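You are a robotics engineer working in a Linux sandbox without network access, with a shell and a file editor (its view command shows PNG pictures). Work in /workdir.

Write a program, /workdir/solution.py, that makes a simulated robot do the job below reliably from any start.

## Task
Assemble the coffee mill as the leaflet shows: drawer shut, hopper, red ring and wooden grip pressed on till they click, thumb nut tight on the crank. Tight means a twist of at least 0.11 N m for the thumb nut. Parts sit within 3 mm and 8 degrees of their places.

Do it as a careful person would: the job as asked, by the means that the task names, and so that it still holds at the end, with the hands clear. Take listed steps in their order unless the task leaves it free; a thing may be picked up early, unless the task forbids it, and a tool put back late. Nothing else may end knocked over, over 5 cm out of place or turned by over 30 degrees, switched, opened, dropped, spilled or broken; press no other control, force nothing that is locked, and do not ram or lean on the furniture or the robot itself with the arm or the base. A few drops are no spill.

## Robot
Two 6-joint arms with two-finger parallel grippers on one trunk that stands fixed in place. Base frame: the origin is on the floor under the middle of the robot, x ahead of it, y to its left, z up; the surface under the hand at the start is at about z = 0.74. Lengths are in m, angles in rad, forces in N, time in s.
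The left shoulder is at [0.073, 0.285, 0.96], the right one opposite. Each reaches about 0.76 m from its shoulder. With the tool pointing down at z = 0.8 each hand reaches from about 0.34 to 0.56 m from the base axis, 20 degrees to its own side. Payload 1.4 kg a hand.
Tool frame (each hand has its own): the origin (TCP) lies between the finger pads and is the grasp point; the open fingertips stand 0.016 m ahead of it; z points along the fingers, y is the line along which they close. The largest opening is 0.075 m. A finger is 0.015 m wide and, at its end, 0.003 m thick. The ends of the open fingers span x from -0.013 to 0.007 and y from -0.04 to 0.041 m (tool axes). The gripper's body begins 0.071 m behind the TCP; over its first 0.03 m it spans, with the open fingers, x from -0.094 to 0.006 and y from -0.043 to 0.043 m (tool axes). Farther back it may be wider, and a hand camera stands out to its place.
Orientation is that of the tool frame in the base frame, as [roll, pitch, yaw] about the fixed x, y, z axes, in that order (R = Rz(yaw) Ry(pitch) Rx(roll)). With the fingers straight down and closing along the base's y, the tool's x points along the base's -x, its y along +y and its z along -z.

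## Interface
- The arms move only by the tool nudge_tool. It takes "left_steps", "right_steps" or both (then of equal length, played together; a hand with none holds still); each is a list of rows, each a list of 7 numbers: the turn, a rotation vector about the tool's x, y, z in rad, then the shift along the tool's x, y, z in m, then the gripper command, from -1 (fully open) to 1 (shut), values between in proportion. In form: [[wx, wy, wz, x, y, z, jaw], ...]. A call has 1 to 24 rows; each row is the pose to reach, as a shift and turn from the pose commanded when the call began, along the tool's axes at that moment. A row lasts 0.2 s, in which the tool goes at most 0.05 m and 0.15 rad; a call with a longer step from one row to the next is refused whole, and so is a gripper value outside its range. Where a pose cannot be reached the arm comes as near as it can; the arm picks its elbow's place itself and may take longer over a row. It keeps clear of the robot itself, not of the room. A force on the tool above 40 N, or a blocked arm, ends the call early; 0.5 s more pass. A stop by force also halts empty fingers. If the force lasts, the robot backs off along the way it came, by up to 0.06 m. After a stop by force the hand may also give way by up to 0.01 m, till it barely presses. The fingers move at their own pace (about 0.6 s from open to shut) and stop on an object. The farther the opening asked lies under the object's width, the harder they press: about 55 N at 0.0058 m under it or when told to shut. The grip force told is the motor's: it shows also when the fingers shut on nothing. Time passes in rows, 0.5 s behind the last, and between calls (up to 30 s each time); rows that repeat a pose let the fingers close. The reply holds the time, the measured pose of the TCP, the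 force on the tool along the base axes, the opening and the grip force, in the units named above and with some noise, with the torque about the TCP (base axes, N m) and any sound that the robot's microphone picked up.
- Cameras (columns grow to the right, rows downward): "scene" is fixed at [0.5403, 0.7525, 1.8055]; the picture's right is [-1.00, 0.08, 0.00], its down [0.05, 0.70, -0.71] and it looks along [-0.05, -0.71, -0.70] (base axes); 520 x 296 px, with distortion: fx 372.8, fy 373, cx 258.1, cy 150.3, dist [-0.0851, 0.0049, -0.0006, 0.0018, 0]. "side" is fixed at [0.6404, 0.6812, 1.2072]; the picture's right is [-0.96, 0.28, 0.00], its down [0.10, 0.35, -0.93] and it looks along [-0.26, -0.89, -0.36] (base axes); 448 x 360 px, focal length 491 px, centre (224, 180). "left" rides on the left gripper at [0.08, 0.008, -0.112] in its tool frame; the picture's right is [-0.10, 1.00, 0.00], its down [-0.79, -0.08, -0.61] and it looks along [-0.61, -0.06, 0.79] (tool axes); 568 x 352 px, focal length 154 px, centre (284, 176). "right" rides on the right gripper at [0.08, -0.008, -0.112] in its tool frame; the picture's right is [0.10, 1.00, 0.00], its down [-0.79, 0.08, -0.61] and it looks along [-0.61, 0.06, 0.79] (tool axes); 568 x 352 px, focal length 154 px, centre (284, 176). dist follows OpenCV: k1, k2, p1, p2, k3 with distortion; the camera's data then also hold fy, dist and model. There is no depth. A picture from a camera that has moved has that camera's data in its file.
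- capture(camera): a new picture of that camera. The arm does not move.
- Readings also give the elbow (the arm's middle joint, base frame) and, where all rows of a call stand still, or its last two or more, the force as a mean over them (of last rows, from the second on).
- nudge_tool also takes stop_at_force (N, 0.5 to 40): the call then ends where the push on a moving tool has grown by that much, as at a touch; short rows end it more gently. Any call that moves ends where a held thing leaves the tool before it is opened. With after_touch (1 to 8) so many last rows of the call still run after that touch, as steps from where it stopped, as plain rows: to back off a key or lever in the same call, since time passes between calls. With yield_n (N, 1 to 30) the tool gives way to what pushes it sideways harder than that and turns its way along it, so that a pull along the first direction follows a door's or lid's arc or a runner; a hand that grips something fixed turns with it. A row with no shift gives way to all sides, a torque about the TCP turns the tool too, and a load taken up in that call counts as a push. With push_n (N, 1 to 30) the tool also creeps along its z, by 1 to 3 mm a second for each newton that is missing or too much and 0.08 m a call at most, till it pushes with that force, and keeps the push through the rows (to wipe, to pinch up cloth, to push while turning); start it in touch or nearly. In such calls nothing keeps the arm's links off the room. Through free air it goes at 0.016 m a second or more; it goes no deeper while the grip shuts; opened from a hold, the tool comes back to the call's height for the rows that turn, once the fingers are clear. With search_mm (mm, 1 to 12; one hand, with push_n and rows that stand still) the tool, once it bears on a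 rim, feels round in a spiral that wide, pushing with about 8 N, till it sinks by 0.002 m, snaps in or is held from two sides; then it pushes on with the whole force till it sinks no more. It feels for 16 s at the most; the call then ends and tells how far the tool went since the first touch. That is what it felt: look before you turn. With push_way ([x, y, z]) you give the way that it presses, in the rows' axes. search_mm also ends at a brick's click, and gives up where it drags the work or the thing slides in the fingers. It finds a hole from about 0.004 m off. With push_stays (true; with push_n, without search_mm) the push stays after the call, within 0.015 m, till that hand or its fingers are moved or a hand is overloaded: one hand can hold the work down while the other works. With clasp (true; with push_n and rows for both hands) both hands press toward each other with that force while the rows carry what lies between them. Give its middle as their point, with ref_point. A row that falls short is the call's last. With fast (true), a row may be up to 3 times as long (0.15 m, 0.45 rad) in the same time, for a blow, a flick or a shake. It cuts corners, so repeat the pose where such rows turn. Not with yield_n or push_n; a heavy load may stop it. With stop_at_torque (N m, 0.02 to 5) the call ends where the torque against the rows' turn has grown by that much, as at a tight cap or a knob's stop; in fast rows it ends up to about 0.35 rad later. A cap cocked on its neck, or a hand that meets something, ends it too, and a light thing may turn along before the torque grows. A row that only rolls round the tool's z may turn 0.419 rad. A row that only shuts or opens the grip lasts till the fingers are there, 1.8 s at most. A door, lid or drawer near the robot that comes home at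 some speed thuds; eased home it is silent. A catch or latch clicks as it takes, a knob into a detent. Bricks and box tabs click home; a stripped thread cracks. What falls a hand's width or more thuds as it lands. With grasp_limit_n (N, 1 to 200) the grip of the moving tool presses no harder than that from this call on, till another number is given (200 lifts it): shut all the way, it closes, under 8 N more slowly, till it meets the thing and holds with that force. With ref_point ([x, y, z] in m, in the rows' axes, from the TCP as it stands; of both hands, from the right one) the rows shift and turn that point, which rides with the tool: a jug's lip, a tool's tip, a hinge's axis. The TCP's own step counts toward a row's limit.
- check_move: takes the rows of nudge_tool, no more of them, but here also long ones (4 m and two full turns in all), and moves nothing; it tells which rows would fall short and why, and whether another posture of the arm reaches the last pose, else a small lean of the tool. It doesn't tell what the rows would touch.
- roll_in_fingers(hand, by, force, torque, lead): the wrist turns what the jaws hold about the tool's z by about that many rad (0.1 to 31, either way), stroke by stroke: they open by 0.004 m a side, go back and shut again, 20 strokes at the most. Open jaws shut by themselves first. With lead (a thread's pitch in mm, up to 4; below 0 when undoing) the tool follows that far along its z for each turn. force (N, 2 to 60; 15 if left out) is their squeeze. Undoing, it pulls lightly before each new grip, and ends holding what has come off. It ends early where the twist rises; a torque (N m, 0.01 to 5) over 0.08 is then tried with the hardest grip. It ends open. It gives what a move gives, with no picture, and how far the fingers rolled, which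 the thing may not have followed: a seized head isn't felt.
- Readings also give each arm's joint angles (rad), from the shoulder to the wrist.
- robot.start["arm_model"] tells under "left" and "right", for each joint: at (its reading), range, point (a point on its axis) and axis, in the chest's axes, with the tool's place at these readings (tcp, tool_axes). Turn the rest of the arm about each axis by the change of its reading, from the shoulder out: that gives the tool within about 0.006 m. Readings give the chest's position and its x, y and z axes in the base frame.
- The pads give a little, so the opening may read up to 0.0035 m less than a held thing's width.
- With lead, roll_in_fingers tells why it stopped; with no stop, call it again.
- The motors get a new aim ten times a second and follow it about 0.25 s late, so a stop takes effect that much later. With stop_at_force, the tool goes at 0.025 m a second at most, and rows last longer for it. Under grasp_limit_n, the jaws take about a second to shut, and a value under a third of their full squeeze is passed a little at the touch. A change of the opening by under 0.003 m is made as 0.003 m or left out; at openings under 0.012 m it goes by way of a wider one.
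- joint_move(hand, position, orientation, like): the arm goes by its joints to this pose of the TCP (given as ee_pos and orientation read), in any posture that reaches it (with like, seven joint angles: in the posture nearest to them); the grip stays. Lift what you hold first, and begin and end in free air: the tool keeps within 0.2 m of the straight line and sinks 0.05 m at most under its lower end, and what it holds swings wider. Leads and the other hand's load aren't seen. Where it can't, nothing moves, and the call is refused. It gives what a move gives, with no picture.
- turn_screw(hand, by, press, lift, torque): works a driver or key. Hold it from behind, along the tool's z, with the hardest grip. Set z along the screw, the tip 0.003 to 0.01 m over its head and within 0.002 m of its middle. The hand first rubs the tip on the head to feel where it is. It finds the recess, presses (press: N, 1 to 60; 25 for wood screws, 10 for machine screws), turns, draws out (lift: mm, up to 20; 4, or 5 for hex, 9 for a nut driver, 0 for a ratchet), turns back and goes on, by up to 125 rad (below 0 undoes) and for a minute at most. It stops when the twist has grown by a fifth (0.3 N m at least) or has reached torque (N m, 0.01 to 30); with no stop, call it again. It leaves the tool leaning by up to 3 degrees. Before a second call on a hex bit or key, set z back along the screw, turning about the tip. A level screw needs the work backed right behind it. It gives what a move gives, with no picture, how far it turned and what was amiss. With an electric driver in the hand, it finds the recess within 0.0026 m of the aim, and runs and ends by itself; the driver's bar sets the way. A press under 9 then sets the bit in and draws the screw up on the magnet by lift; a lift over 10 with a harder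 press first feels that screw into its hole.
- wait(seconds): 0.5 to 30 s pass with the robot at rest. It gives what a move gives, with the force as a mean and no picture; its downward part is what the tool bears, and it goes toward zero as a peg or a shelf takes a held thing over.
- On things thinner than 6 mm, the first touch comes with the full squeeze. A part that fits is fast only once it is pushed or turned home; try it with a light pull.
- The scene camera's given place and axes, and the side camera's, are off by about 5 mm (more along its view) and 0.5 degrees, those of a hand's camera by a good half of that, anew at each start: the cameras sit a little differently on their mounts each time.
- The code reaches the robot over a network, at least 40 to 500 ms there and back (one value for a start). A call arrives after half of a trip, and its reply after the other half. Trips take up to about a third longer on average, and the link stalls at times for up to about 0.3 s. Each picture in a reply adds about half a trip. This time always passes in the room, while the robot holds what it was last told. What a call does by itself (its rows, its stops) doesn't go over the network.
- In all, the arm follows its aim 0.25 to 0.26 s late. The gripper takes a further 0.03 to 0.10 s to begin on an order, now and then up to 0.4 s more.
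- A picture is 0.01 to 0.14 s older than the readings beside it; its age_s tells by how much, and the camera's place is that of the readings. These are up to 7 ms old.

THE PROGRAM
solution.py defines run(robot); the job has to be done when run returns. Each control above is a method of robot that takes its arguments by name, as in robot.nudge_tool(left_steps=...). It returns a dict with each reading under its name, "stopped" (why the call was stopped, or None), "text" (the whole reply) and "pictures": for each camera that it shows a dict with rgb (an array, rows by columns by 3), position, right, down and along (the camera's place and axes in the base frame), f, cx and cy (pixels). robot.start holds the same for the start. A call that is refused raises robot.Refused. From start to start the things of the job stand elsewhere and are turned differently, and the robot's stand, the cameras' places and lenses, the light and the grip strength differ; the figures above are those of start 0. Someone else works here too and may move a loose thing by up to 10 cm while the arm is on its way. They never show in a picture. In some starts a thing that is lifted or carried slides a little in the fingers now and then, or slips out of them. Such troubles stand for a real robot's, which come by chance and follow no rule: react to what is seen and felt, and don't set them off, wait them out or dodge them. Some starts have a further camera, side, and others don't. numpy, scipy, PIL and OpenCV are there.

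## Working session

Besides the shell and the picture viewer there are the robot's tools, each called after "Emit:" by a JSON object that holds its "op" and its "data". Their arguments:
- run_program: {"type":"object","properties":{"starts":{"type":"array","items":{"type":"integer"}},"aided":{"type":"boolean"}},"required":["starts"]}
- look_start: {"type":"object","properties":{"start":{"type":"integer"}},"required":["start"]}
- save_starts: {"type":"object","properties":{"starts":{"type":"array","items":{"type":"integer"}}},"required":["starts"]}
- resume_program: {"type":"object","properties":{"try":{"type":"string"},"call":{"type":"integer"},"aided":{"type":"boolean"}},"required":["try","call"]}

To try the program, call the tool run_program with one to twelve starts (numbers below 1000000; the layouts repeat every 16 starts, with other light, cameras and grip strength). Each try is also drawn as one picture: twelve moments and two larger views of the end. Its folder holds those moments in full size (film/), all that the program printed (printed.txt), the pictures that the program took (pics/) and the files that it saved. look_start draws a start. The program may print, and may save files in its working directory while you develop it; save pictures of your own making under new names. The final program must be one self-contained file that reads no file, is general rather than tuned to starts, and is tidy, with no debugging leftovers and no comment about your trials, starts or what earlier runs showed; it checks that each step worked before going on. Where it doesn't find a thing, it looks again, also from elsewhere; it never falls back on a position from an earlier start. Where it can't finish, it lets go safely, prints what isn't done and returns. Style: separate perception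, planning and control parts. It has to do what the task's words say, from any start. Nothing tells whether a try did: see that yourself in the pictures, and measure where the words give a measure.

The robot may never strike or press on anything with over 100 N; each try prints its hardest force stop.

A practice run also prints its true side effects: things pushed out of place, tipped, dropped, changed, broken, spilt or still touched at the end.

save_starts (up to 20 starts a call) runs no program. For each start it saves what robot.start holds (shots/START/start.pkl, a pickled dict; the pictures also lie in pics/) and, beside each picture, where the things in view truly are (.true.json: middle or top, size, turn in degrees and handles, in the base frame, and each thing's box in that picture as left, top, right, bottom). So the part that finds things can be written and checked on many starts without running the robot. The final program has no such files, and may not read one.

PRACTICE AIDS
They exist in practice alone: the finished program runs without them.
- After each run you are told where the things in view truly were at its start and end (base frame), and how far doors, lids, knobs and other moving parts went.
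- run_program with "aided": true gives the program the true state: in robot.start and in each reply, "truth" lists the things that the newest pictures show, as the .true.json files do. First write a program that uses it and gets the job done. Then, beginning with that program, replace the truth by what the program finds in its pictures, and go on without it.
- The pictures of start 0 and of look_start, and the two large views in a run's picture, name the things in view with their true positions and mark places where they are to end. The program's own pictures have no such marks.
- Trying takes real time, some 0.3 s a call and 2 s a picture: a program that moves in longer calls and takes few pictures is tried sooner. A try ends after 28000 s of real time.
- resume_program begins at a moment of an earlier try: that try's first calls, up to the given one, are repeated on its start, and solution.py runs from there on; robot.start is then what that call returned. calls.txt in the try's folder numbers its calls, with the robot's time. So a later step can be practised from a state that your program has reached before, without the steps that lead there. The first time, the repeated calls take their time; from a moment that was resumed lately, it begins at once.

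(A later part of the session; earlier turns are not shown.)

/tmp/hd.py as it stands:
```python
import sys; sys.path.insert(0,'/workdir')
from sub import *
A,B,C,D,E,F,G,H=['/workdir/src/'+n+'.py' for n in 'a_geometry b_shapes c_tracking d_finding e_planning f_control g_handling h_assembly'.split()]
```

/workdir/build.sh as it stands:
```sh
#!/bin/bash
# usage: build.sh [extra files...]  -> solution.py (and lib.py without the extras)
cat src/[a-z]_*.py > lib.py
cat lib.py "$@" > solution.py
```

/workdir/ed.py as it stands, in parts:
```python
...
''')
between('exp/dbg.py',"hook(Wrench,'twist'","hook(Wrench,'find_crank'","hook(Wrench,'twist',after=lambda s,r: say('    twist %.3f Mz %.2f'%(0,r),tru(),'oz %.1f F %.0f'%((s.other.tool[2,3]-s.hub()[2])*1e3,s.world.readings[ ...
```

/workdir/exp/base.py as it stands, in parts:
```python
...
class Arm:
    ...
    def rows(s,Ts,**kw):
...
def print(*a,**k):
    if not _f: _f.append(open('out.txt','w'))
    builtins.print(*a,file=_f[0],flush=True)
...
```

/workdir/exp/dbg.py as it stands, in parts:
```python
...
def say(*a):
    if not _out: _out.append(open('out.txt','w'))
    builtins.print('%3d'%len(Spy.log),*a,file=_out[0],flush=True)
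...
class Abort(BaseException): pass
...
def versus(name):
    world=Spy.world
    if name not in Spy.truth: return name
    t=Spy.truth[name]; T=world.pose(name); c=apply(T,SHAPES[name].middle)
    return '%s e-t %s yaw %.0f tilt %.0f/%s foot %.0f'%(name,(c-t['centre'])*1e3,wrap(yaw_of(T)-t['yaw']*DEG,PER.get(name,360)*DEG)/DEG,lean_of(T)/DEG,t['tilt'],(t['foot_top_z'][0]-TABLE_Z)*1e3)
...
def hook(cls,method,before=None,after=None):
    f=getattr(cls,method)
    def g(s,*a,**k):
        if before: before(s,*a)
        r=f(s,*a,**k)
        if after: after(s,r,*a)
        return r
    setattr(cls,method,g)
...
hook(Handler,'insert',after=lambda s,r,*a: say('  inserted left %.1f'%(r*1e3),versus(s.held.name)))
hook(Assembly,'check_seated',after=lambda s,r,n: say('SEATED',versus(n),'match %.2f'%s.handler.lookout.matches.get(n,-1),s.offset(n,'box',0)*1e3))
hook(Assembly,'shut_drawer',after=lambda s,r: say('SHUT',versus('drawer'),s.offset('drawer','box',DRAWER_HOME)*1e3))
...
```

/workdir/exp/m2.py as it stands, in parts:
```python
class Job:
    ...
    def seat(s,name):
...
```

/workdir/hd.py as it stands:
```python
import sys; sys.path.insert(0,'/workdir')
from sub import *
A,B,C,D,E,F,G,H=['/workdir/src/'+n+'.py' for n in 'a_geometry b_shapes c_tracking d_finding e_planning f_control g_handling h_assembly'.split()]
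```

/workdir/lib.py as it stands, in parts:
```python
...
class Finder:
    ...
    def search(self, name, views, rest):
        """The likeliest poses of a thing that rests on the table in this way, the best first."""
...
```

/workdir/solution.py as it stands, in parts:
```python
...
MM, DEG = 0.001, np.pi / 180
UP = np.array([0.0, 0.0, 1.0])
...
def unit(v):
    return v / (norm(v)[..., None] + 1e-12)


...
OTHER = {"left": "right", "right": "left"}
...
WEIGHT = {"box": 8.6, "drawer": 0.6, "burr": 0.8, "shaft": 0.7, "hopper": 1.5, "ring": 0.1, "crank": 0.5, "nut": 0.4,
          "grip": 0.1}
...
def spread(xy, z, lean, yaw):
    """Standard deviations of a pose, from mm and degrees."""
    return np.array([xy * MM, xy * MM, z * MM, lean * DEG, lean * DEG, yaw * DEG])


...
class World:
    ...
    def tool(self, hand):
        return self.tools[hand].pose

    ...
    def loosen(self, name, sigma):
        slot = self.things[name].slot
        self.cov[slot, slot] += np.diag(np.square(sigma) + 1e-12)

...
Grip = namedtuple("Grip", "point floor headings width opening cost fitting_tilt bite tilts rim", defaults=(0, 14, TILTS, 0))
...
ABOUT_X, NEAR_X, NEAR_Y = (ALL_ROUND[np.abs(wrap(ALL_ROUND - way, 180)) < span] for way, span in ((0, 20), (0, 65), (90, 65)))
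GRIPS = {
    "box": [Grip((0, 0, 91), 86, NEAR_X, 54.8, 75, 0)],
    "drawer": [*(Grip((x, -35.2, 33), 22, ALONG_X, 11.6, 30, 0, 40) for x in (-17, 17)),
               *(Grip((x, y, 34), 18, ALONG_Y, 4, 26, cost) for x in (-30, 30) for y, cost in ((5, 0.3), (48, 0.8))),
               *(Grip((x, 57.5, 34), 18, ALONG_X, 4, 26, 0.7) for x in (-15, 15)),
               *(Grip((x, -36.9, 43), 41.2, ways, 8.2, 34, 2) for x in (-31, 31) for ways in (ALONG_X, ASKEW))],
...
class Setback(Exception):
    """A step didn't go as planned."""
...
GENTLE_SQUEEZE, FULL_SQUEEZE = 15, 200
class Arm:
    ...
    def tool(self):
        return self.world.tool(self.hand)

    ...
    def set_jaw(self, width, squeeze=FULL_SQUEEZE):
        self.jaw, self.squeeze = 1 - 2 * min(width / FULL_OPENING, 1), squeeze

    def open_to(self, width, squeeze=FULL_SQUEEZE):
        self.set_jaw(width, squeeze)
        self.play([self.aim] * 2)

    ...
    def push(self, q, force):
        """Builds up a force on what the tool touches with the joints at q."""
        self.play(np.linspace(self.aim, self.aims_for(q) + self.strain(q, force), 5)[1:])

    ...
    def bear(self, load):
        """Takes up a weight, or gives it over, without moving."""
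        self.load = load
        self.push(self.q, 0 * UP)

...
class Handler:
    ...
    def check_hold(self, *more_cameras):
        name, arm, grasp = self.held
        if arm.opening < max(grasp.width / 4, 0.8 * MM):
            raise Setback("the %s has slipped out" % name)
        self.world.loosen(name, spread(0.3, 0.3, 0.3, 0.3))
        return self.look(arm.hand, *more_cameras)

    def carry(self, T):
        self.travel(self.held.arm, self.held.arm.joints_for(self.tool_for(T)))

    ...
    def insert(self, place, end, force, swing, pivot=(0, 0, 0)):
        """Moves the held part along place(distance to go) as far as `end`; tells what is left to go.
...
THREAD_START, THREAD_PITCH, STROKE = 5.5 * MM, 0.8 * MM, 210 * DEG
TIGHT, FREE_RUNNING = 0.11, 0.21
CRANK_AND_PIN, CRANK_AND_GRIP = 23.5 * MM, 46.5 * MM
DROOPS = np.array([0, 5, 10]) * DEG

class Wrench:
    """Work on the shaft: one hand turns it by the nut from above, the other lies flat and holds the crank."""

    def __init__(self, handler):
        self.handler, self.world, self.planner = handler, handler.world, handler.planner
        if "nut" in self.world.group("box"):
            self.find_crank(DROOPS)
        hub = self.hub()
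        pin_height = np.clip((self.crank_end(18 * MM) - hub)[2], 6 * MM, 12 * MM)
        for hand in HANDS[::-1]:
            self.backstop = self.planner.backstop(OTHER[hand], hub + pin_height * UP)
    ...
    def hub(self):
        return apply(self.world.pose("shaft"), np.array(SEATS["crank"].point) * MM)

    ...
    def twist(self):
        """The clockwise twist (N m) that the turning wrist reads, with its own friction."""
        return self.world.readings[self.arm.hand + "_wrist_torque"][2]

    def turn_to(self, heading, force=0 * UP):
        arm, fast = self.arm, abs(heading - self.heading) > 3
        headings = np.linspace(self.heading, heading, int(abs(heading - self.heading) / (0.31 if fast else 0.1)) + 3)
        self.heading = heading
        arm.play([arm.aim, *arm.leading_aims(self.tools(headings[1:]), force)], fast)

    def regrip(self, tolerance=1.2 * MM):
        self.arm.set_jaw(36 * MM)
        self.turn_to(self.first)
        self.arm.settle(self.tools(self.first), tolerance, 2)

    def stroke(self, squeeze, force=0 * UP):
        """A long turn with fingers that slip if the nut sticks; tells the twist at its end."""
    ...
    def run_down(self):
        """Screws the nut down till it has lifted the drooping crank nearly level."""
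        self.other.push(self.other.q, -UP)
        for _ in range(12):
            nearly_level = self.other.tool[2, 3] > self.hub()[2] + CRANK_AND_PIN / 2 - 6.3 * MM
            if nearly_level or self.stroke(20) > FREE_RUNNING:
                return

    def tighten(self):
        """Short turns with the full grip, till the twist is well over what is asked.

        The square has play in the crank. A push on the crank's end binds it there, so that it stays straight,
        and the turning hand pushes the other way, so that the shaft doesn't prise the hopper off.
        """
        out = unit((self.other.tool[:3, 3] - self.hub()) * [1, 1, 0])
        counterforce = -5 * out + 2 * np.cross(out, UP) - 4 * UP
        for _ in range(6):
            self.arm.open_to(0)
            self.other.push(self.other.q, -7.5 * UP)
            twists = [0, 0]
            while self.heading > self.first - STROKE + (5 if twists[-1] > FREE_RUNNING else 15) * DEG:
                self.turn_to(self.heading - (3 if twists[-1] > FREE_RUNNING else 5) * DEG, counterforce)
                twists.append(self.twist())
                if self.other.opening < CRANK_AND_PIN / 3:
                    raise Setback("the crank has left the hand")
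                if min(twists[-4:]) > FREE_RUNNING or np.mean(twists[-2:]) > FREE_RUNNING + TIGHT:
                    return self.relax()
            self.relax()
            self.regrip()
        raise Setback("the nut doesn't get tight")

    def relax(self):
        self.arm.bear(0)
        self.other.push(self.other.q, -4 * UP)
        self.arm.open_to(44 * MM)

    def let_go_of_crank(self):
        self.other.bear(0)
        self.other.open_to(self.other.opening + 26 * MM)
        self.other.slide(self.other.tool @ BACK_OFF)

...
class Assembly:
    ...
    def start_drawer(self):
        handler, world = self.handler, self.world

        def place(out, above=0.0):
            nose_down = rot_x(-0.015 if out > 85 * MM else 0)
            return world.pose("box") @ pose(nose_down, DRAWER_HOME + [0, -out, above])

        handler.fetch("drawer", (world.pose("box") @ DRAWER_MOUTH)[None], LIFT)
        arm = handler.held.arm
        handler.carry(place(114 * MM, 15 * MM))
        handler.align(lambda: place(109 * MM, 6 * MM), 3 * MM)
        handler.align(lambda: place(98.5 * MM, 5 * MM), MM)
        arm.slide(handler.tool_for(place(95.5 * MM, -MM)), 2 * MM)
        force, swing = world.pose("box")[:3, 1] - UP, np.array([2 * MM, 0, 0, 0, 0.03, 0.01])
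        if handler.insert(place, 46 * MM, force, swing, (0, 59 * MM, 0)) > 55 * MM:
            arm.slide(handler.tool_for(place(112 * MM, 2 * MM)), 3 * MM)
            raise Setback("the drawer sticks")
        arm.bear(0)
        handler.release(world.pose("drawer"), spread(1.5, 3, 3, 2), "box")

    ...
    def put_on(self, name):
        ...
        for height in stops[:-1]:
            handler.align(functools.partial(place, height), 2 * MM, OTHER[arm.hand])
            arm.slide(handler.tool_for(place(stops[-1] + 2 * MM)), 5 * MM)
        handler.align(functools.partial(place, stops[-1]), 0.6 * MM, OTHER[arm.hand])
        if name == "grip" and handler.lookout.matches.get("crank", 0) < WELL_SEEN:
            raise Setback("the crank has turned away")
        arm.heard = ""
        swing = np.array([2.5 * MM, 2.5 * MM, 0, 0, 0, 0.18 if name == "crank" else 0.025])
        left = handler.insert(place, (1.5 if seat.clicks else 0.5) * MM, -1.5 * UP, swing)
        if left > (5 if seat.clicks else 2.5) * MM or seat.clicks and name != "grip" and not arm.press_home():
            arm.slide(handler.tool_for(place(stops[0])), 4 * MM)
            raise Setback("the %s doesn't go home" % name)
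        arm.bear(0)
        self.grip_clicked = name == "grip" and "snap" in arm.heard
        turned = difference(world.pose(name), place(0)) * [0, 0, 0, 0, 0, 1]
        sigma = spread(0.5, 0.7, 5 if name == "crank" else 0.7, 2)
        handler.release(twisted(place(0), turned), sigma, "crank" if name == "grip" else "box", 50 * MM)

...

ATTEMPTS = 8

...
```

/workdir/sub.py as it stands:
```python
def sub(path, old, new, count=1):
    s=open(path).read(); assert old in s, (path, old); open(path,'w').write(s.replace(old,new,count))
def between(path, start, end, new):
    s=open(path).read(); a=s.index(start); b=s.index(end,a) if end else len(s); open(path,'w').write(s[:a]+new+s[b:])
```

```bash
cd /workdir && python - <<'E'
from hd import *
between(H,'    def tighten(self):','    def let_go_of_crank(self):','''    def tighten(self):
        """Short turns with the full grip, till the twist is well over what is asked.

        The square has play in the crank. A push on the crank's end binds it there, so that it stays straight,
        and the turning hand pushes the other way, so that the shaft doesn't prise the hopper off.
        """
        out = unit((self.other.tool[:3, 3] - self.hub()) * [1, 1, 0])
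        counterforce, twists = -6 * out + 3 * np.cross(out, UP) - 4 * UP, [RUNNING_TWIST] * 5
        for _ in range(6):
            self.arm.open_to(0)
            self.arm.push(self.arm.q, 0.6 * counterforce)
            self.other.push(self.other.q, -9.5 * UP)
            while not is_tight(twists):
                step, needed = (2, 2) if max(twists[-2:]) > RUNNING_TWIST + 0.05 else (4, 15)
                if self.heading < self.first - STROKE + needed * DEG:
                    break
                self.turn_to(self.heading - step * DEG, counterforce)
                twists.append(self.twist())
                if self.other.opening < CRANK_AND_PIN / 3:
                    raise Setback("the crank has left the hand")
            self.arm.push(self.arm.q, 0.6 * counterforce)
            self.other.push(self.other.q, -4 * UP)
            self.arm.open_to(44 * MM)
            if is_tight(twists):
                return
            self.regrip()
        raise Setback("the nut doesn't get tight")

''')
sub(H,'''TIGHT, FREE_RUNNING = 0.11, 0.21
''','''TIGHT, RUNNING_TWIST, RUBBING_TWIST = 0.11, 0.13, 0.22
''')
sub(H,'self.stroke(20) > FREE_RUNNING','self.stroke(20) > RUBBING_TWIST')
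sub(H,'''

class Wrench:''','''

def is_tight(twists):
    """Whether the wrist's readings have leapt by well over the twist asked, or lie that far over mere rubbing."""
    leap = np.mean(twists[-2:]) - np.mean(twists[-5:-3])
    return max(leap / 1.5, (np.mean(twists[-3:]) - RUBBING_TWIST) / 1.2) > TIGHT


class Wrench:''')
sub(H,'''        if handler.insert(place, 46 * MM, force, swing, (0, 59 * MM, 0)) > 55 * MM:
            arm.slide''','''        for squeeze in (FULL_SQUEEZE, GENTLE_SQUEEZE):
            arm.set_jaw(0, squeeze)
            if handler.insert(place, 46 * MM, force, swing, (0, 59 * MM, 0)) < 55 * MM:
                break
        else:
            arm.open_to(0)
            arm.slide''')
sub(H,'''        left = handler.insert(place, (1.5 if seat.clicks else 0.5) * MM, -1.5 * UP, swing)
''','''        left = handler.insert(place, (1.5 if seat.clicks else 0.5) * MM, -1.5 * UP, swing)
        if name == "burr" and 2.5 * MM < left < 8 * MM:
            handler.let_sink()
            left = handler.insert(place, 0.5 * MM, -1.5 * UP, swing)
''')
sub(H,'ATTEMPTS = 8','ATTEMPTS = 12')
sub(G,'''    def carry(self, T):''','''    def let_sink(self):
        """Lets the held part sink into its seat where the fingers can't follow, and takes it again."""
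        name, arm, grasp = self.held
        arm.bear(0)
        arm.open_to(grasp.opening)
        arm.open_to(0)
        arm.bear(WEIGHT[name])
        self.world.loosen(name, spread(1, 4, 1, 2))
        self.check_hold(OTHER[arm.hand])

    def carry(self, T):''')
open('exp/x8.py','w').write('''

_is_tight=is_tight; FIRED=[]
def is_tight(twists):
    if not FIRED and _is_tight(twists): FIRED.append(len(twists)); say('FIRED')
    return bool(FIRED) and len(twists)>=FIRED[0]+14
def _end(*a): raise Abort('done')
hook(Wrench,'tighten',after=_end)
# practice of let_sink: take the burr too deep
GRIPS['burr'][0]=Grip((0,0,12.5),8,NEAR_X,37.6,58,0,55)
''')
s=open('exp/dbg.py').read()
s=s.replace("hook(Assembly,'check_seated'","hook(Handler,'let_sink',after=lambda s,r: say('  SUNK',versus(s.held.name)))\nhook(Assembly,'check_seated'")
open('exp/dbg.py','w').write(s)
E
./build.sh exp/dbg.py exp/x8.py && (timeout 500 python dry.py 6; tail -4 v/dry6.txt; grep -c . v/dry6.txt; grep "PICK burr\|FIRED" v/dry6.txt); cat dry.py | head -60
```

```text
solution.Abort: done

224 VERDICT 
224 cpu 33.310032294
72
 53 PICK burr left cost 1.4 tilt 30 width 38 from [652. 258.] goal [300.   75.  824.4] yaw 60
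207 FIRED
import sys,pickle,numpy as np
import solution as S
from tp import start_poses
class Fake:
    Refused=RuntimeError
    def __init__(s,n):
        s.start=pickle.load(open(f'shots/{n%16}/start.pkl','rb')); s.state={k:v for k,v in s.start.items() if k!='pictures'}; s.state.update(text='',stopped=None)
        s.cmd={h:S.read_pose(s.start,h) for h in S.HANDS}; s.width=.02
    def nudge_tool(s,**k):
        for h in S.HANDS:
            if h+'_steps' in k:
                r=k[h+'_steps'][-1]; T=s.cmd[h]=s.cmd[h]@S.pose(S.rot_exp(r[:3]),r[3:6])
                s.state.update({h+'_ee_pos':T[:3,3],h+'_orientation':S.Rotation.from_matrix(T[:3,:3]).as_euler('xyz'),h+'_grip_width':.0375*(1-r[6]) if r[6]<1 else s.width})
        return dict(s.state)
n=int(sys.argv[1]); fake=Fake(n)
def stock(s,*a):
    w=s.world
    for nm,T in start_poses(n%16).items():
        if nm in S.SHAPES: w.put(nm,T,S.spread(1,1,1,1))
    w.put('shaft',w.pose('shaft'),S.spread(1,1,1,1),w.things['stand'])
    import os
    f=f'v/world{n%16+16}.pkl'
    if os.path.exists(f):
        d=pickle.load(open(f,'rb')); w.table=d['table']; w.fixtures=[S.Body(S.LEAFLET,T,None) for T in d['fix']]
S.Lookout.take_stock=stock; S.Lookout.shoot=lambda *a:[]; S.Lookout.look=lambda *a:[]; S.STIFFNESS*=1e4; S.FRICTION_LAG*=1e-3
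S.hook(S.Handler,'pick',before=lambda s,nm,p:setattr(fake,'width',p.grasp.width))
S.hook(S.Assembly,'shut_drawer',before=lambda s:setattr(fake,'width',0))
S.Wrench.twist=lambda s:1
def fc(s,dr=(0,)):
    T=s.world.pose('crank'); d=(s.backstop-T)[:2,3]; a=np.arctan2(d[1],d[0])+(.2 if s.other.hand=='left' else .37)
    if 'grip' in s.world.group('box'): a=S.yaw_of(s.world.pose('box'))
    s.world.put('crank',S.pose(S.rot_z(a)@S.rot_y(dr[-1]),T[:3,3]),np.ones(6),s.world.things['box']); s.handler.lookout.matches={'crank':1}; return a
S.Arm.press_home=lambda s:True
def pb(s,t,*a): fake.width=t; s.other.heard='snap'
S.hook(S.Wrench,'pinch',before=pb)
S.Wrench.find_crank=fc
S._out.append(open(f'v/dry{n}.txt','w')); S.Spy.dump=lambda s:S.say('cpu',S.time.process_time())
S.run(fake)
```

Emit:
{"op": "run_program", "data": {"starts": [40,41,42,43,44,45,46,47], "aided": true}}

```text
start 40: the program ran to its end; ended at 1011 s after 505 calls; force stops 0; side effects: mill crank is still touched; picture: runs/039_start40/film.png
truly, at the start (base frame, m): mill box middle [0.637, 0.136, 0.788], turned 117.0 degrees; grounds drawer middle [0.378, 0.17, 0.762], turned -179.0 degrees; ring burr middle [0.417, 0.397, 0.75], turned -132.0 degrees; burr shaft middle [0.67, 0.292, 0.807], turned -82.0 degrees; crank middle [0.379, -0.004, 0.752], turned 103.0 degrees; bean hopper middle [0.515, -0.042, 0.77], turned -45.0 degrees; grind ring middle [0.509, 0.159, 0.747], turned 137.0 degrees; thumb nut middle [0.609, -0.173, 0.749], turned -37.0 degrees; wooden grip middle [0.391, -0.12, 0.758], turned 161.0 degrees
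truly, at the end (base frame, m): mill box middle [0.301, -0.002, 0.788], turned 120.0 degrees; grounds drawer middle [0.319, 0.008, 0.772], turned 120.0 degrees; ring burr middle [0.3, -0.002, 0.834], turned 120.0 degrees; burr shaft middle [0.301, -0.002, 0.86], turned -109.0 degrees; crank middle [0.311, 0.031, 0.91], turned 71.0 degrees; bean hopper middle [0.301, -0.002, 0.855], turned -60.0 degrees; grind ring middle [0.301, -0.001, 0.893], turned 149.0 degrees; thumb nut middle [0.301, -0.001, 0.92], turned -46.0 degrees; wooden grip middle [0.391, -0.12, 0.758], turned 161.0 degrees; shaft block middle [0.665, 0.292, 0.751], turned -82.0 degrees

start 41: the program ran to its end; ended at 1411 s after 662 calls; force stops 0; side effects: mill crank is still touched; picture: runs/039_start41/film.png
truly, at the start (base frame, m): mill box middle [0.539, 0.009, 0.788], turned 121.0 degrees; grounds drawer middle [0.502, 0.298, 0.762], turned -49.0 degrees; ring burr middle [0.671, 0.034, 0.75], turned 177.0 degrees; burr shaft middle [0.522, 0.175, 0.807], turned -59.0 degrees; crank middle [0.585, -0.373, 0.752], turned -86.0 degrees; bean hopper middle [0.515, -0.228, 0.77], turned -59.0 degrees; grind ring middle [0.348, -0.022, 0.747], turned -157.0 degrees; thumb nut middle [0.537, -0.352, 0.749], turned 48.0 degrees; wooden grip middle [0.334, -0.178, 0.758], turned -51.0 degrees; shaft block middle [0.522, 0.175, 0.751], turned -59.0 degrees
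truly, at the end (base frame, m): mill box middle [0.309, 0.072, 0.788], turned 89.0 degrees; grounds drawer middle [0.329, 0.072, 0.772], turned 89.0 degrees; burr shaft middle [0.309, 0.072, 0.86], turned 104.0 degrees; crank middle [0.322, 0.04, 0.912], turned -68.0 degrees; bean hopper middle [0.309, 0.072, 0.855], turned 90.0 degrees; grind ring middle [0.309, 0.072, 0.893], turned 31.0 degrees; thumb nut middle [0.309, 0.072, 0.919], turned -105.0 degrees; wooden grip middle [0.334, -0.178, 0.758], turned -51.0 degrees; shaft block middle [0.521, 0.176, 0.751], turned -58.0 degrees

start 42: the program ran to its end; ended at 1324 s after 619 calls; force stops 0; side effects: mill crank is still touched; picture: runs/039_start42/film.png
truly, at the start (base frame, m): mill box middle [0.56, -0.125, 0.788], turned -154.0 degrees; grounds drawer middle [0.548, 0.047, 0.762], turned -102.0 degrees; ring burr middle [0.454, 0.274, 0.75], turned 26.0 degrees; burr shaft middle [0.571, 0.18, 0.807], turned -56.0 degrees; crank middle [0.321, -0.292, 0.752], turned -64.0 degrees; bean hopper middle [0.367, -0.149, 0.77], turned -149.0 degrees; grind ring middle [0.427, -0.292, 0.747], turned -83.0 degrees; thumb nut middle [0.493, -0.253, 0.749], turned 135.0 degrees; wooden grip middle [0.598, -0.326, 0.758], turned 41.0 degrees; shaft block middle [0.571, 0.18, 0.751], turned -56.0 degrees
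truly, at the end (base frame, m): mill box middle [0.305, 0.001, 0.788], turned 164.0 degrees; grounds drawer middle [0.311, 0.021, 0.772], turned 164.0 degrees; ring burr middle [0.305, 0.002, 0.834], turned -16.0 degrees; burr shaft middle [0.305, 0.002, 0.86], turned -112.0 degrees; crank middle [0.317, 0.034, 0.91], turned 69.0 degrees; bean hopper middle [0.305, 0.001, 0.855], turned 164.0 degrees; grind ring middle [0.305, 0.002, 0.893], turned -30.0 degrees; thumb nut middle [0.305, 0.002, 0.92], turned -3.0 degrees; wooden grip middle [0.598, -0.326, 0.758], turned 41.0 degrees; shaft block middle [0.571, 0.18, 0.751], turned -56.0 degrees

start 43: the program ran to its end; ended at 1283 s after 597 calls; force stops 0; side effects: mill crank is still touched; mill nut is still touched; picture: runs/039_start43/film.png
truly, at the start (base frame, m): mill box middle [0.611, -0.013, 0.788], turned -170.0 degrees; grounds drawer middle [0.356, -0.156, 0.762], turned -95.0 degrees; ring burr middle [0.412, -0.005, 0.75], turned -34.0 degrees; burr shaft middle [0.508, 0.209, 0.807], turned -106.0 degrees; crank middle [0.477, -0.037, 0.752], turned 90.0 degrees; bean hopper middle [0.538, -0.374, 0.77], turned 108.0 degrees; grind ring middle [0.719, -0.283, 0.747], turned 69.0 degrees; thumb nut middle [0.386, -0.245, 0.749], turned 68.0 degrees; wooden grip middle [0.507, -0.215, 0.758], turned -133.0 degrees; shaft block middle [0.508, 0.209, 0.751], turned -106.0 degrees
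truly, at the end (base frame, m): mill box middle [0.297, 0.004, 0.788], turned 164.0 degrees; ring burr middle [0.298, 0.004, 0.834], turned -16.0 degrees; burr shaft middle [0.297, 0.004, 0.86], turned 110.0 degrees; crank middle [0.313, -0.026, 0.912], turned -62.0 degrees; bean hopper middle [0.297, 0.004, 0.855], turned 165.0 degrees; grind ring middle [0.297, 0.004, 0.893], turned -28.0 degrees; thumb nut middle [0.297, 0.004, 0.919], turned 84.0 degrees; wooden grip middle [0.507, -0.215, 0.758], turned -133.0 degrees; shaft block middle [0.506, 0.21, 0.751], turned -106.0 degrees

start 44: the program ran to its end; ended at 1181 s after 619 calls; force stops 0; side effects: mill crank is still touched; picture: runs/039_start44/film.png
truly, at the start (base frame, m): mill box middle [0.53, -0.34, 0.788], turned -60.0 degrees; grounds drawer middle [0.63, 0.026, 0.762], turned 85.0 degrees; ring burr middle [0.509, 0.126, 0.75], turned -28.0 degrees; burr shaft middle [0.621, 0.165, 0.807], turned -88.0 degrees; crank middle [0.325, -0.099, 0.752], turned 2.0 degrees; bean hopper middle [0.491, -0.039, 0.77], turned 78.0 degrees; grind ring middle [0.459, -0.16, 0.747], turned 145.0 degrees; thumb nut middle [0.616, -0.162, 0.749], turned 66.0 degrees; wooden grip middle [0.713, -0.134, 0.758], turned -159.0 degrees
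truly, at the end (base frame, m): mill box middle [0.302, 0.029, 0.788], turned 105.0 degrees; grounds drawer middle [0.322, 0.034, 0.772], turned 105.0 degrees; ring burr middle [0.303, 0.028, 0.834], turned -75.0 degrees; burr shaft middle [0.303, 0.029, 0.86], turned 107.0 degrees; crank middle [0.316, -0.003, 0.912], turned -69.0 degrees; bean hopper middle [0.303, 0.029, 0.855], turned 105.0 degrees; grind ring middle [0.303, 0.029, 0.893], turned 75.0 degrees; thumb nut middle [0.303, 0.028, 0.92], turned 156.0 degrees; wooden grip middle [0.713, -0.134, 0.758], turned -159.0 degrees; shaft block middle [0.619, 0.165, 0.751], turned -88.0 degrees

start 45: the program ran to its end; ended at 1694 s after 692 calls; force stops 0; side effects: mill crank is still touched; picture: runs/039_start45/film.png
truly, at the start (base frame, m): mill box middle [0.519, 0.11, 0.788], turned 169.0 degrees; grounds drawer middle [0.34, 0.264, 0.762], turned 46.0 degrees; ring burr middle [0.583, 0.235, 0.75], turned -73.0 degrees; burr shaft middle [0.637, 0.408, 0.807], turned -95.0 degrees; crank middle [0.377, 0.119, 0.752], turned -138.0 degrees; bean hopper middle [0.668, 0.123, 0.77], turned 104.0 degrees; grind ring middle [0.643, -0.056, 0.747], turned -44.0 degrees; thumb nut middle [0.507, -0.069, 0.749], turned -52.0 degrees; wooden grip middle [0.361, 0.035, 0.758], turned -39.0 degrees; shaft block middle [0.637, 0.408, 0.751], turned -95.0 degrees
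truly, at the end (base frame, m): mill box middle [0.306, -0.052, 0.788], turned 60.0 degrees; grounds drawer middle [0.324, -0.062, 0.772], turned 60.0 degrees; ring burr middle [0.306, -0.051, 0.834], turned -121.0 degrees; burr shaft middle [0.306, -0.052, 0.86], turned 163.0 degrees; crank middle [0.315, -0.018, 0.912], turned 75.0 degrees; bean hopper middle [0.306, -0.052, 0.855], turned 60.0 degrees; grind ring middle [0.306, -0.051, 0.893], turned -101.0 degrees; thumb nut middle [0.306, -0.051, 0.92], turned -67.0 degrees; wooden grip middle [0.361, 0.035, 0.758], turned -39.0 degrees

start 46: the program ran to its end; ended at 1292 s after 583 calls; force stops 0; side effects: mill crank is still touched; mill nut is still touched; picture: runs/039_start46/film.png
truly, at the start (base frame, m): mill box middle [0.596, -0.013, 0.788], turned -180.0 degrees; grounds drawer middle [0.491, 0.134, 0.762], turned 5.0 degrees; ring burr middle [0.401, 0.303, 0.75], turned 146.0 degrees; burr shaft middle [0.62, 0.284, 0.807], turned -125.0 degrees; crank middle [0.475, -0.27, 0.752], turned -152.0 degrees; bean hopper middle [0.601, -0.246, 0.77], turned -24.0 degrees; grind ring middle [0.371, 0.029, 0.747], turned -140.0 degrees; thumb nut middle [0.362, -0.15, 0.749], turned 11.0 degrees; wooden grip middle [0.45, 0.035, 0.758], turned -107.0 degrees; shaft block middle [0.62, 0.284, 0.751], turned -125.0 degrees
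truly, at the end (base frame, m): mill box middle [0.306, -0.004, 0.788], turned 149.0 degrees; grounds drawer middle [0.317, 0.013, 0.772], turned 149.0 degrees; ring burr middle [0.307, -0.005, 0.834], turned 148.0 degrees; burr shaft middle [0.306, -0.004, 0.86], turned -171.0 degrees; crank middle [0.32, -0.036, 0.911], turned -67.0 degrees; bean hopper middle [0.306, -0.004, 0.855], turned -31.0 degrees; grind ring middle [0.307, -0.005, 0.893], turned -133.0 degrees; thumb nut middle [0.307, -0.005, 0.92], turned 58.0 degrees; wooden grip middle [0.45, 0.035, 0.758], turned -107.0 degrees

start 47: the program ran to its end; ended at 1157 s after 580 calls; force stops 0; side effects: mill crank is still touched; mill nut is still touched; picture: runs/039_start47/film.png
truly, at the start (base frame, m): mill box middle [0.603, -0.235, 0.788], turned -147.0 degrees; grounds drawer middle [0.463, -0.074, 0.762], turned -53.0 degrees; ring burr middle [0.688, -0.012, 0.75], turned -86.0 degrees; burr shaft middle [0.745, -0.158, 0.807], turned -166.0 degrees; crank middle [0.447, -0.521, 0.752], turned 153.0 degrees; bean hopper middle [0.431, -0.291, 0.77], turned -158.0 degrees; grind ring middle [0.351, -0.154, 0.747], turned -19.0 degrees; thumb nut middle [0.388, -0.393, 0.749], turned -16.0 degrees; wooden grip middle [0.563, -0.357, 0.758], turned 13.0 degrees
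truly, at the end (base frame, m): mill box middle [0.297, -0.022, 0.788], turned 164.0 degrees; grounds drawer middle [0.303, -0.002, 0.772], turned 164.0 degrees; ring burr middle [0.298, -0.022, 0.834], turned -16.0 degrees; burr shaft middle [0.297, -0.022, 0.86], turned 160.0 degrees; crank middle [0.308, 0.011, 0.91], turned 70.0 degrees; bean hopper middle [0.297, -0.022, 0.855], turned 165.0 degrees; grind ring middle [0.297, -0.021, 0.893], turned -90.0 degrees; thumb nut middle [0.297, -0.021, 0.92], turned 45.0 degrees; wooden grip middle [0.563, -0.357, 0.758], turned 13.0 degrees
```

```bash
cd /workdir && cat > t34.py <<'E'
import glob,re,sys
for d in sorted(glob.glob('runs/'+sys.argv[1])):
    t=open(d+'/out.txt').read(); print('==',d[5:], [x[-34:] for x in re.findall(r'PRINT Setback in trying to (.*)',t)], re.findall(r'inserted left (\S+) burr',t), re.findall(r'SUNK burr e-t (\[.*?\]).*foot (\d+)',t))
    t=t[t.find('run_down'):]; rows=[]; F=[]
    for l in t.split('\n'):
        m=re.search(r'twist \S+ Mz (\S+) .*?s-c (\S+) n-s (\S+).* F (\S+)',l)
        if m: rows.append([float(m[1]),int(m[2]),int(m[3]),'']); F.append(int(m[4]))
        elif 'FIRED' in l: rows[-1][3]='!'
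        elif '>>' in l and 'snap' not in l: print(l)
    if not rows: continue
    stop=rows[-1][2]; k=next((i for i,r in enumerate(rows) if r[3]),len(rows)-1)
    at=[abs((r[2]-stop+180)%360-180)<=1 and i>len(rows)-50 for i,r in enumerate(rows)]; a=max(min(at.index(True),k)-6,0)
    print('  n',len(rows),'F',min(F),max(F),' '.join('%.0f%s%s'%(r[0]*100,'(%d)'%r[1] if s else '',r[3]) for r,s in zip(rows[a:],at[a:])))
E
python t34.py '039_*'
```

```text
== 039_start40 [] ['2.1'] []
  n 67 F 7 10 6 17 8 14 25 29 29! 30 33 32 34 35 35 38 42 48 48 48 53(1) 52(1) 49(1)
== 039_start41 ['anded pose is now the measured one', 'anded pose is now the measured one', 'anded pose is now the measured one', 'anded pose is now the measured one'] ['1.9'] []
  n 77 F 7 10 12 12 7 13 6 12 16(-3) 24(-3) 28(-3)! 25(-3) 27(-3) 28(-4) 25(-4) 27(-4) 32(-5) 37(-6) 30(-6) 31(-6) 32(-7) 31(-7) 35(-7) 37(-7) 33(-8)
== 039_start42 ["omething is in the left hand's way", "omething is in the left hand's way", "omething is in the left hand's way", "omething is in the left hand's way", "omething is in the left hand's way"] ['3.5', '-1.0'] [('[-1.5  2.4 -0.3]', '84')]
  n 126 F 6 10 6 12 7 9 13 22 30! 27 32 31 36 36 37 34 40 47 43(-1) 49(0) 50(-1) 45(0) 41(0)
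== 039_start43 ['anded pose is now the measured one', "ut doesn't go over the shaft's end"] ['2.0'] []
  n 63 F 7 10 11 10 11 11 8 12 22(-2) 27(-2) 31(-3)! 34(-3) 35(-4) 34(-5) 40(-4) 34(-5) 45(-6) 40(-6) 37(-7) 47(-7) 39(-8) 20(-8) 18(-8) 12(-8) 23(-8)
== 039_start44 [] ['4.6', '-0.7'] [('[-1.2 -0.3 -0.2]', '84')]
  n 146 F 8 12 17 18 22 18 18 18 24(-2) 27(-2) 23(-2) 25(-2) 28(-2) 31(-2) 31(-2) 32(-2) 32(-2) 35(-2) 36(-3) 43(-3)! 44(-2) 48(-3) 53(-3) 43(-2) 49(-3) 48(-3) 44(-3) 53(-3) 51(-3) 43(-3) 38(-3) 32(-4) 31(-4) 26(-4)
== 039_start45 ["the burr: the burr doesn't go home", "per: the hopper isn't where it was"] ['13.0', '3.1', '-1.4'] [('[-3.7 -4.  -0.8]', '84')]
  n 104 F 6 10 14 14 19 26 18 23 23(-1) 32(-1) 39(-1) 40(-1)! 35(-1) 29(-1) 29(-2) 24(-2) 21(-2) 18(-2) 25(-2) 30(-2) 18(-2) 27(-2) 26(-2) 32(-2) 33(-2) 29(-2)
== 039_start46 ["wer: the drawer isn't where it was"] ['1.8'] []
  n 79 F 8 10 14 14 15 10 3 13 22(-1) 23(-2) 20(-2) 28(-2) 27(-2) 23(-3) 27(-2) 31(-3) 35(-4) 33(-4) 36(-4) 37(-5)! 40(-5) 44(-6) 39(-7) 45(-7) 42(-8) 44(-9) 43(-9) 42(-10) 42(-11) 44(-11) 45(-12) 44(-12) 37(-13) 35(-13)
== 039_start47 [] ['1.1'] []
  n 131 F 6 10 17 22 15 8 22 27 29! 27 30 34 31(-1) 35(-1) 36(-1) 35(-1) 38(-1) 39(-1) 42(-1) 43(-1) 43(-1) 46(0) 44(-1)
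```

```bash
cd /workdir && sed -i 's/e=re.findall(r.(\\d+) +tighten \\w+ w.,txt)/e=re.findall(r"(\\d+) +(?:tighten \\w+ w|twist)",txt)/' t27.py && python t27.py '039_*'; for r in 40 42 47; do echo == $r; sed -n '/run_down/,$p' runs/039_start$r/out.txt | grep twist | tail -24 | awk '{printf "%s/%s/%s/%s ", substr($5,3), $13, $15, $(NF-2)}'; echo; done; echo; grep -h "pinch\|run_down" runs/039_*/out.txt | sed 's/  */ /g; s/box.*//' | paste - -
```

```text
039_start40  ns0 240 stop th 1977 ns  63 (63) end th 1977 s-c   0/  0 z0 174.69-174.62 194.01-193.76 184.23-184.45 zstop 170.40
039_start41  ns0 152 stop th 2161 ns 151 (61) end th 2161 s-c  -8/ -8 z0 174.56-174.79 193.88-193.87 184.27-184.28 zstop 169.97
039_start42  ns0  19 stop th 2070 ns 109 (19) end th 2070 s-c  -1/ -1 z0 174.64-174.65 193.99-193.88 184.29-184.30 zstop 170.19
039_start43  ns0 335 stop th 2161 ns 334 (64) end th 2161 s-c  -8/ -8 z0 174.68-174.75 193.99-193.92 184.25-184.26 zstop 170.01
039_start44  ns0  49 stop th 2160 ns  49 (49) end th 2160 s-c  -4/ -4 z0 174.67-174.63 193.97-193.92 184.30-184.37 zstop 170.01
039_start45  ns0 130 stop th 2160 ns 130 (40) end th 2160 s-c  -2/ -2 z0 174.64-174.65 193.93-193.82 184.30-184.29 zstop 169.97
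039_start46  ns0 229 stop th 2160 ns 229 (49) end th 2160 s-c -14/-14 z0 174.63-174.85 193.95-193.89 184.30-184.26 zstop 170.01
039_start47  ns0 219 stop th 2134 ns 245 (65) end th 2134 s-c   0/  0 z0 174.63-174.64 193.90-193.86 184.24-184.36 zstop 170.03
== 40
18/89/4/4.5 09/85/4/4.5 15/81/4/4.6 06/77/4/4.6 17/73/4/4.6 08/69/4/4.6 14/69/5/3.2 25/67/4/3.4 29/66/4/3.3 29/66/4/3.6 30/66/5/3.3 33/65/5/3.6 32/65/5/3.7 34/65/5/3.6 35/64/5/3.6 35/64/5/3.6 38/63/5/3.6 42/62/5/3.8 48/62/4/4.0 48/62/4/4.1 48/62/4/4.0 53/61/4/4.2 52/60/4/4.5 49/60/4/4.5 
== 42
06/141/4/4.0 09/136/4/4.0 09/133/4/4.0 06/128/4/4.0 12/125/4/4.0 07/121/4/4.1 09/116/4/4.2 13/113/4/4.5 22/113/4/4.7 30/112/4/4.6 27/112/4/4.6 32/112/4/4.5 31/111/4/4.6 36/111/4/4.8 36/110/4/4.8 37/110/4/5.3 34/110/4/5.3 40/109/4/5.5 47/109/4/5.6 43/108/4/5.5 49/108/3/5.7 50/107/4/5.8 45/107/4/6.0 41/107/3/6.1 
== 47
15/-112/3/5.6 19/-111/3/5.6 15/-111/3/5.7 17/-111/3/5.8 22/-112/3/5.8 15/-112/3/5.8 08/-112/3/5.4 22/-112/3/5.4 27/-113/3/5.6 29/-113/3/5.3 27/-113/3/5.3 30/-112/3/5.3 34/-113/3/5.6 31/-114/3/5.7 35/-114/3/5.7 36/-114/4/5.7 35/-114/4/5.8 38/-114/4/5.8 39/-114/4/5.8 42/-114/4/5.9 43/-114/4/6.0 43/-115/3/6.5 46/-116/3/6.6 44/-115/3/6.7 

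407 pinch right w 24.5 nutz 174 c 89 s-c 0 n-s 123 tilt 8 	424 run_down right w 24.1 nutz 171 c 88 s-c 0 n-s -100 tilt 4 
553 pinch left w 24.6 nutz 174 c -56 s-c 0 n-s -116 tilt 8 	571 run_down left w 24.2 nutz 170 c -56 s-c -3 n-s 23 tilt 4 
460 pinch right w 24.5 nutz 174 c 87 s-c -1 n-s -32 tilt 9 	473 run_down right w 24.5 nutz 171 c 82 s-c 0 n-s 175 tilt 5 
504 pinch left w 24.4 nutz 174 c -56 s-c 0 n-s 15 tilt 8 	521 run_down left w 24.1 nutz 170 c -56 s-c -2 n-s 151 tilt 3 
436 pinch left w 24.3 nutz 174 c -55 s-c 0 n-s 92 tilt 9 	451 run_down left w 24.6 nutz 171 c -55 s-c -1 n-s 105 tilt 5 
558 pinch right w 24.1 nutz 174 c 90 s-c 0 n-s 105 tilt 9 	573 run_down right w 24.1 nutz 171 c 87 s-c 0 n-s 92 tilt 4 
472 pinch left w 24.5 nutz 174 c -58 s-c 0 n-s 138 tilt 8 	491 run_down left w 24.3 nutz 170 c -58 s-c -1 n-s 72 tilt 2 
413 pinch right w 24.3 nutz 174 c 83 s-c 0 n-s -78 tilt 9 	428 run_down right w 24.3 nutz 171 c 81 s-c 2 n-s -81 tilt 5 
```

```bash
cd /workdir; python - <<'E'
import glob,re
for d in sorted(glob.glob('runs/03[689]_*')):
    t=open(d+'/out.txt').read(); t=t[t.find('run_down'):]; t=re.split(r' tighten [lr]|FIRED',t)[0]
    R=re.findall(r'twist \S+ Mz (\S+) .*?s-c (\S+) n-s (\S+) tilt (\S+).* oz (\S+) F (\S+)',t); h=re.search(r'run_down (\w)',t)[1]
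    n=len(R); print(d[6:],h,n,' '.join('%s/%s/%s'%(R[i][3],R[i][4],R[i][5]) for i in (0,n//4,n//2,3*n//4,n-6,n-1)))
E
grep "PRINT\|>>" runs/039_start41/out.txt | grep -v "heard: snap" | grep PRINT | cut -c1-100; sed -n '/PICK nut/,/pinch/p' runs/039_start42/out.txt | sed 's/  */ /g; s/PRINT Setback in trying to/!!/; s/box \[.*\] [0-9.]*//' | cut -c1-140 | head -50
```

```text
36_start16 r 95 5/4.6/7 4/5.7/7 3/6.4/7 1/8.2/8 1/8.6/7 1/8.4/5
36_start18 r 76 4/5.7/6 3/6.3/6 2/7.1/6 3/6.2/7 2/7.1/7 2/7.6/5
36_start19 r 71 4/5.3/6 3/6.1/7 2/7.5/8 1/7.9/7 1/8.5/7 1/8.8/7
36_start20 l 76 4/3.2/8 2/4.9/7 1/6.0/9 2/4.8/8 1/5.5/8 1/6.1/8
36_start22 l 36 2/6.1/7 1/6.7/7 1/7.3/6 0/7.7/7 0/7.5/7 1/6.8/7
36_start28 l 84 4/4.9/6 3/6.3/8 3/5.5/6 2/6.8/8 1/7.5/8 1/7.6/7
36_start29 r 71 4/5.5/6 3/6.2/7 2/7.1/8 1/8.1/7 1/8.6/6 1/8.5/6
36_start33 r 94 4/5.4/6 4/6.0/7 2/7.0/7 1/8.2/6 1/8.9/6 1/8.9/5
38_start18 r 39 3/6.2/6 3/6.6/5 2/7.0/7 2/7.5/7 2/7.9/7 1/8.7/7
38_start21 r 81 4/4.0/6 3/4.9/7 2/5.9/5 1/6.6/7 0/7.7/7 1/6.7/6
38_start23 r 81 4/5.2/6 3/6.1/7 3/5.7/5 2/6.6/7 1/7.6/7 1/8.3/6
38_start24 r 41 3/5.8/6 3/5.9/8 3/6.4/7 2/6.7/7 2/7.1/7 1/7.7/7
38_start25 l 81 4/4.7/8 2/5.7/7 2/6.5/7 1/8.4/7 0/9.0/7 0/8.8/7
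38_start28 l 81 5/2.5/6 4/3.5/6 4/4.1/6 2/5.4/8 2/6.1/6 1/6.7/8
39_start40 r 53 5/3.1/8 5/3.4/9 5/3.4/9 4/4.1/9 4/4.6/8 4/3.6/8
39_start41 l 63 4/3.3/8 3/3.9/8 3/4.4/8 2/5.0/9 2/5.6/9 1/5.9/9
39_start42 r 112 6/3.7/8 4/4.7/9 5/3.7/7 4/4.5/7 4/4.0/8 4/4.6/8
39_start43 l 49 3/5.7/7 3/6.3/8 2/6.9/9 2/7.5/9 1/7.6/9 1/8.1/10
39_start44 l 132 5/3.8/8 4/4.7/11 2/7.0/10 1/7.5/11 0/8.8/9 0/8.9/10
39_start45 r 90 4/5.4/9 3/6.0/8 2/7.3/8 1/7.6/8 1/8.2/8 1/8.1/8
39_start46 l 65 2/5.6/9 1/6.8/10 1/7.1/9 0/8.0/8 1/6.2/9 1/6.1/9
39_start47 r 117 6/3.6/8 5/4.4/8 4/4.9/7 3/5.7/8 3/5.8/8 3/5.3/8
 40 PRINT Setback in trying to stand the box ready: stopped in row 1 (left hand): the held thing lef
 58 PRINT Setback in trying to stand the box ready: stopped in row 5 (left hand): the held thing lef
266 PRINT Setback in trying to fit the hopper: stopped in row 13 (right hand): the held thing left t
422 PRINT Setback in trying to fit the crank: stopped in row 20 (right hand): the held thing left th
335 PICK nut right cost 0.6 tilt 0 width 23 from [ 491.4 -251.9] goal [302.9 3.3 909. ] yaw -16
348 lifted w 21.7 nut e-t [-1.5 0.6 0.4] yaw -0 tilt 0/0 foot 37
356 !! tighten the nut: something is in the left hand's way
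360 PICK nut right cost 0.5 tilt -0 width 23 from [ 359.9 -328.6] goal [303. 3.4 909. ] yaw 134
361 lifted w 21.7 nut e-t [-1.7 0.1 0.6] yaw -0 tilt 16/15 foot 247
368 !! tighten the nut: something is in the left hand's way
372 PICK nut right cost 0.5 tilt -0 width 23 from [ 359.6 -329. ] goal [303. 3.4 909. ] yaw 119
373 lifted w 21.7 nut e-t [-1.8 -0.7 0.1] yaw -0 tilt 16/15 foot 247
378 look left right crank 0.49
380 !! tighten the nut: something is in the left hand's way
384 PICK nut right cost 0.5 tilt -0 width 23 from [ 359.6 -329.5] goal [303.1 3.5 909.1] yaw 119
385 lifted w 21.7 nut e-t [-1. -0.8 1. ] yaw -0 tilt 16/15 foot 247
390 look left right crank 0.43
392 !! tighten the nut: something is in the left hand's way
396 PICK nut right cost 0.5 tilt -0 width 23 from [ 359.3 -329.3] goal [303.1 3.5 909.1] yaw 119
397 lifted w 21.7 nut e-t [-1.2 0.4 1. ] yaw -0 tilt 16/15 foot 247
402 look left right crank 0.34
404 !! tighten the nut: something is in the left hand's way
408 PICK nut right cost 0.5 tilt -0 width 23 from [ 359. -329.1] goal [303.1 3.5 909.1] yaw 119
409 lifted w 21.7 nut e-t [-1.6 -0.5 1. ] yaw -0 tilt 16/15 foot 247
414 look left right crank 0.29
423 look right left crank 0.37
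430 look right left crank 0.35
437 look right left crank 0.33
444 look right left crank 0.37
445 aligned [-0.5 -0.1 0.2] nut e-t [-2.2 1.5 0.5] yaw 0 tilt 0/1 foot 185 box e-t [-1.8 1.6 0.5] y
446 inserted left 5.6 nut e-t [-1.6 1.9 0.4] yaw 0 tilt 0/0 foot 175
447 twist 0.000 Mz 0.05 nutz 174 c 87 s-c -2 n-s 177 tilt 10  oz 7.3 F 1
449 twist 0.000 Mz 0.03 nutz 174 c 87 s-c -2 n-s -31 tilt 11  oz 7.4 F -0
452 crank 86.4 nutz 174 c 86 s-c 0 n-s -32 tilt 10 yaw 0 tilt 10/10 foot 147
460 pinch right w 24.5 nutz 174 c 87 s-c -1 n-s -32 tilt 9 
```

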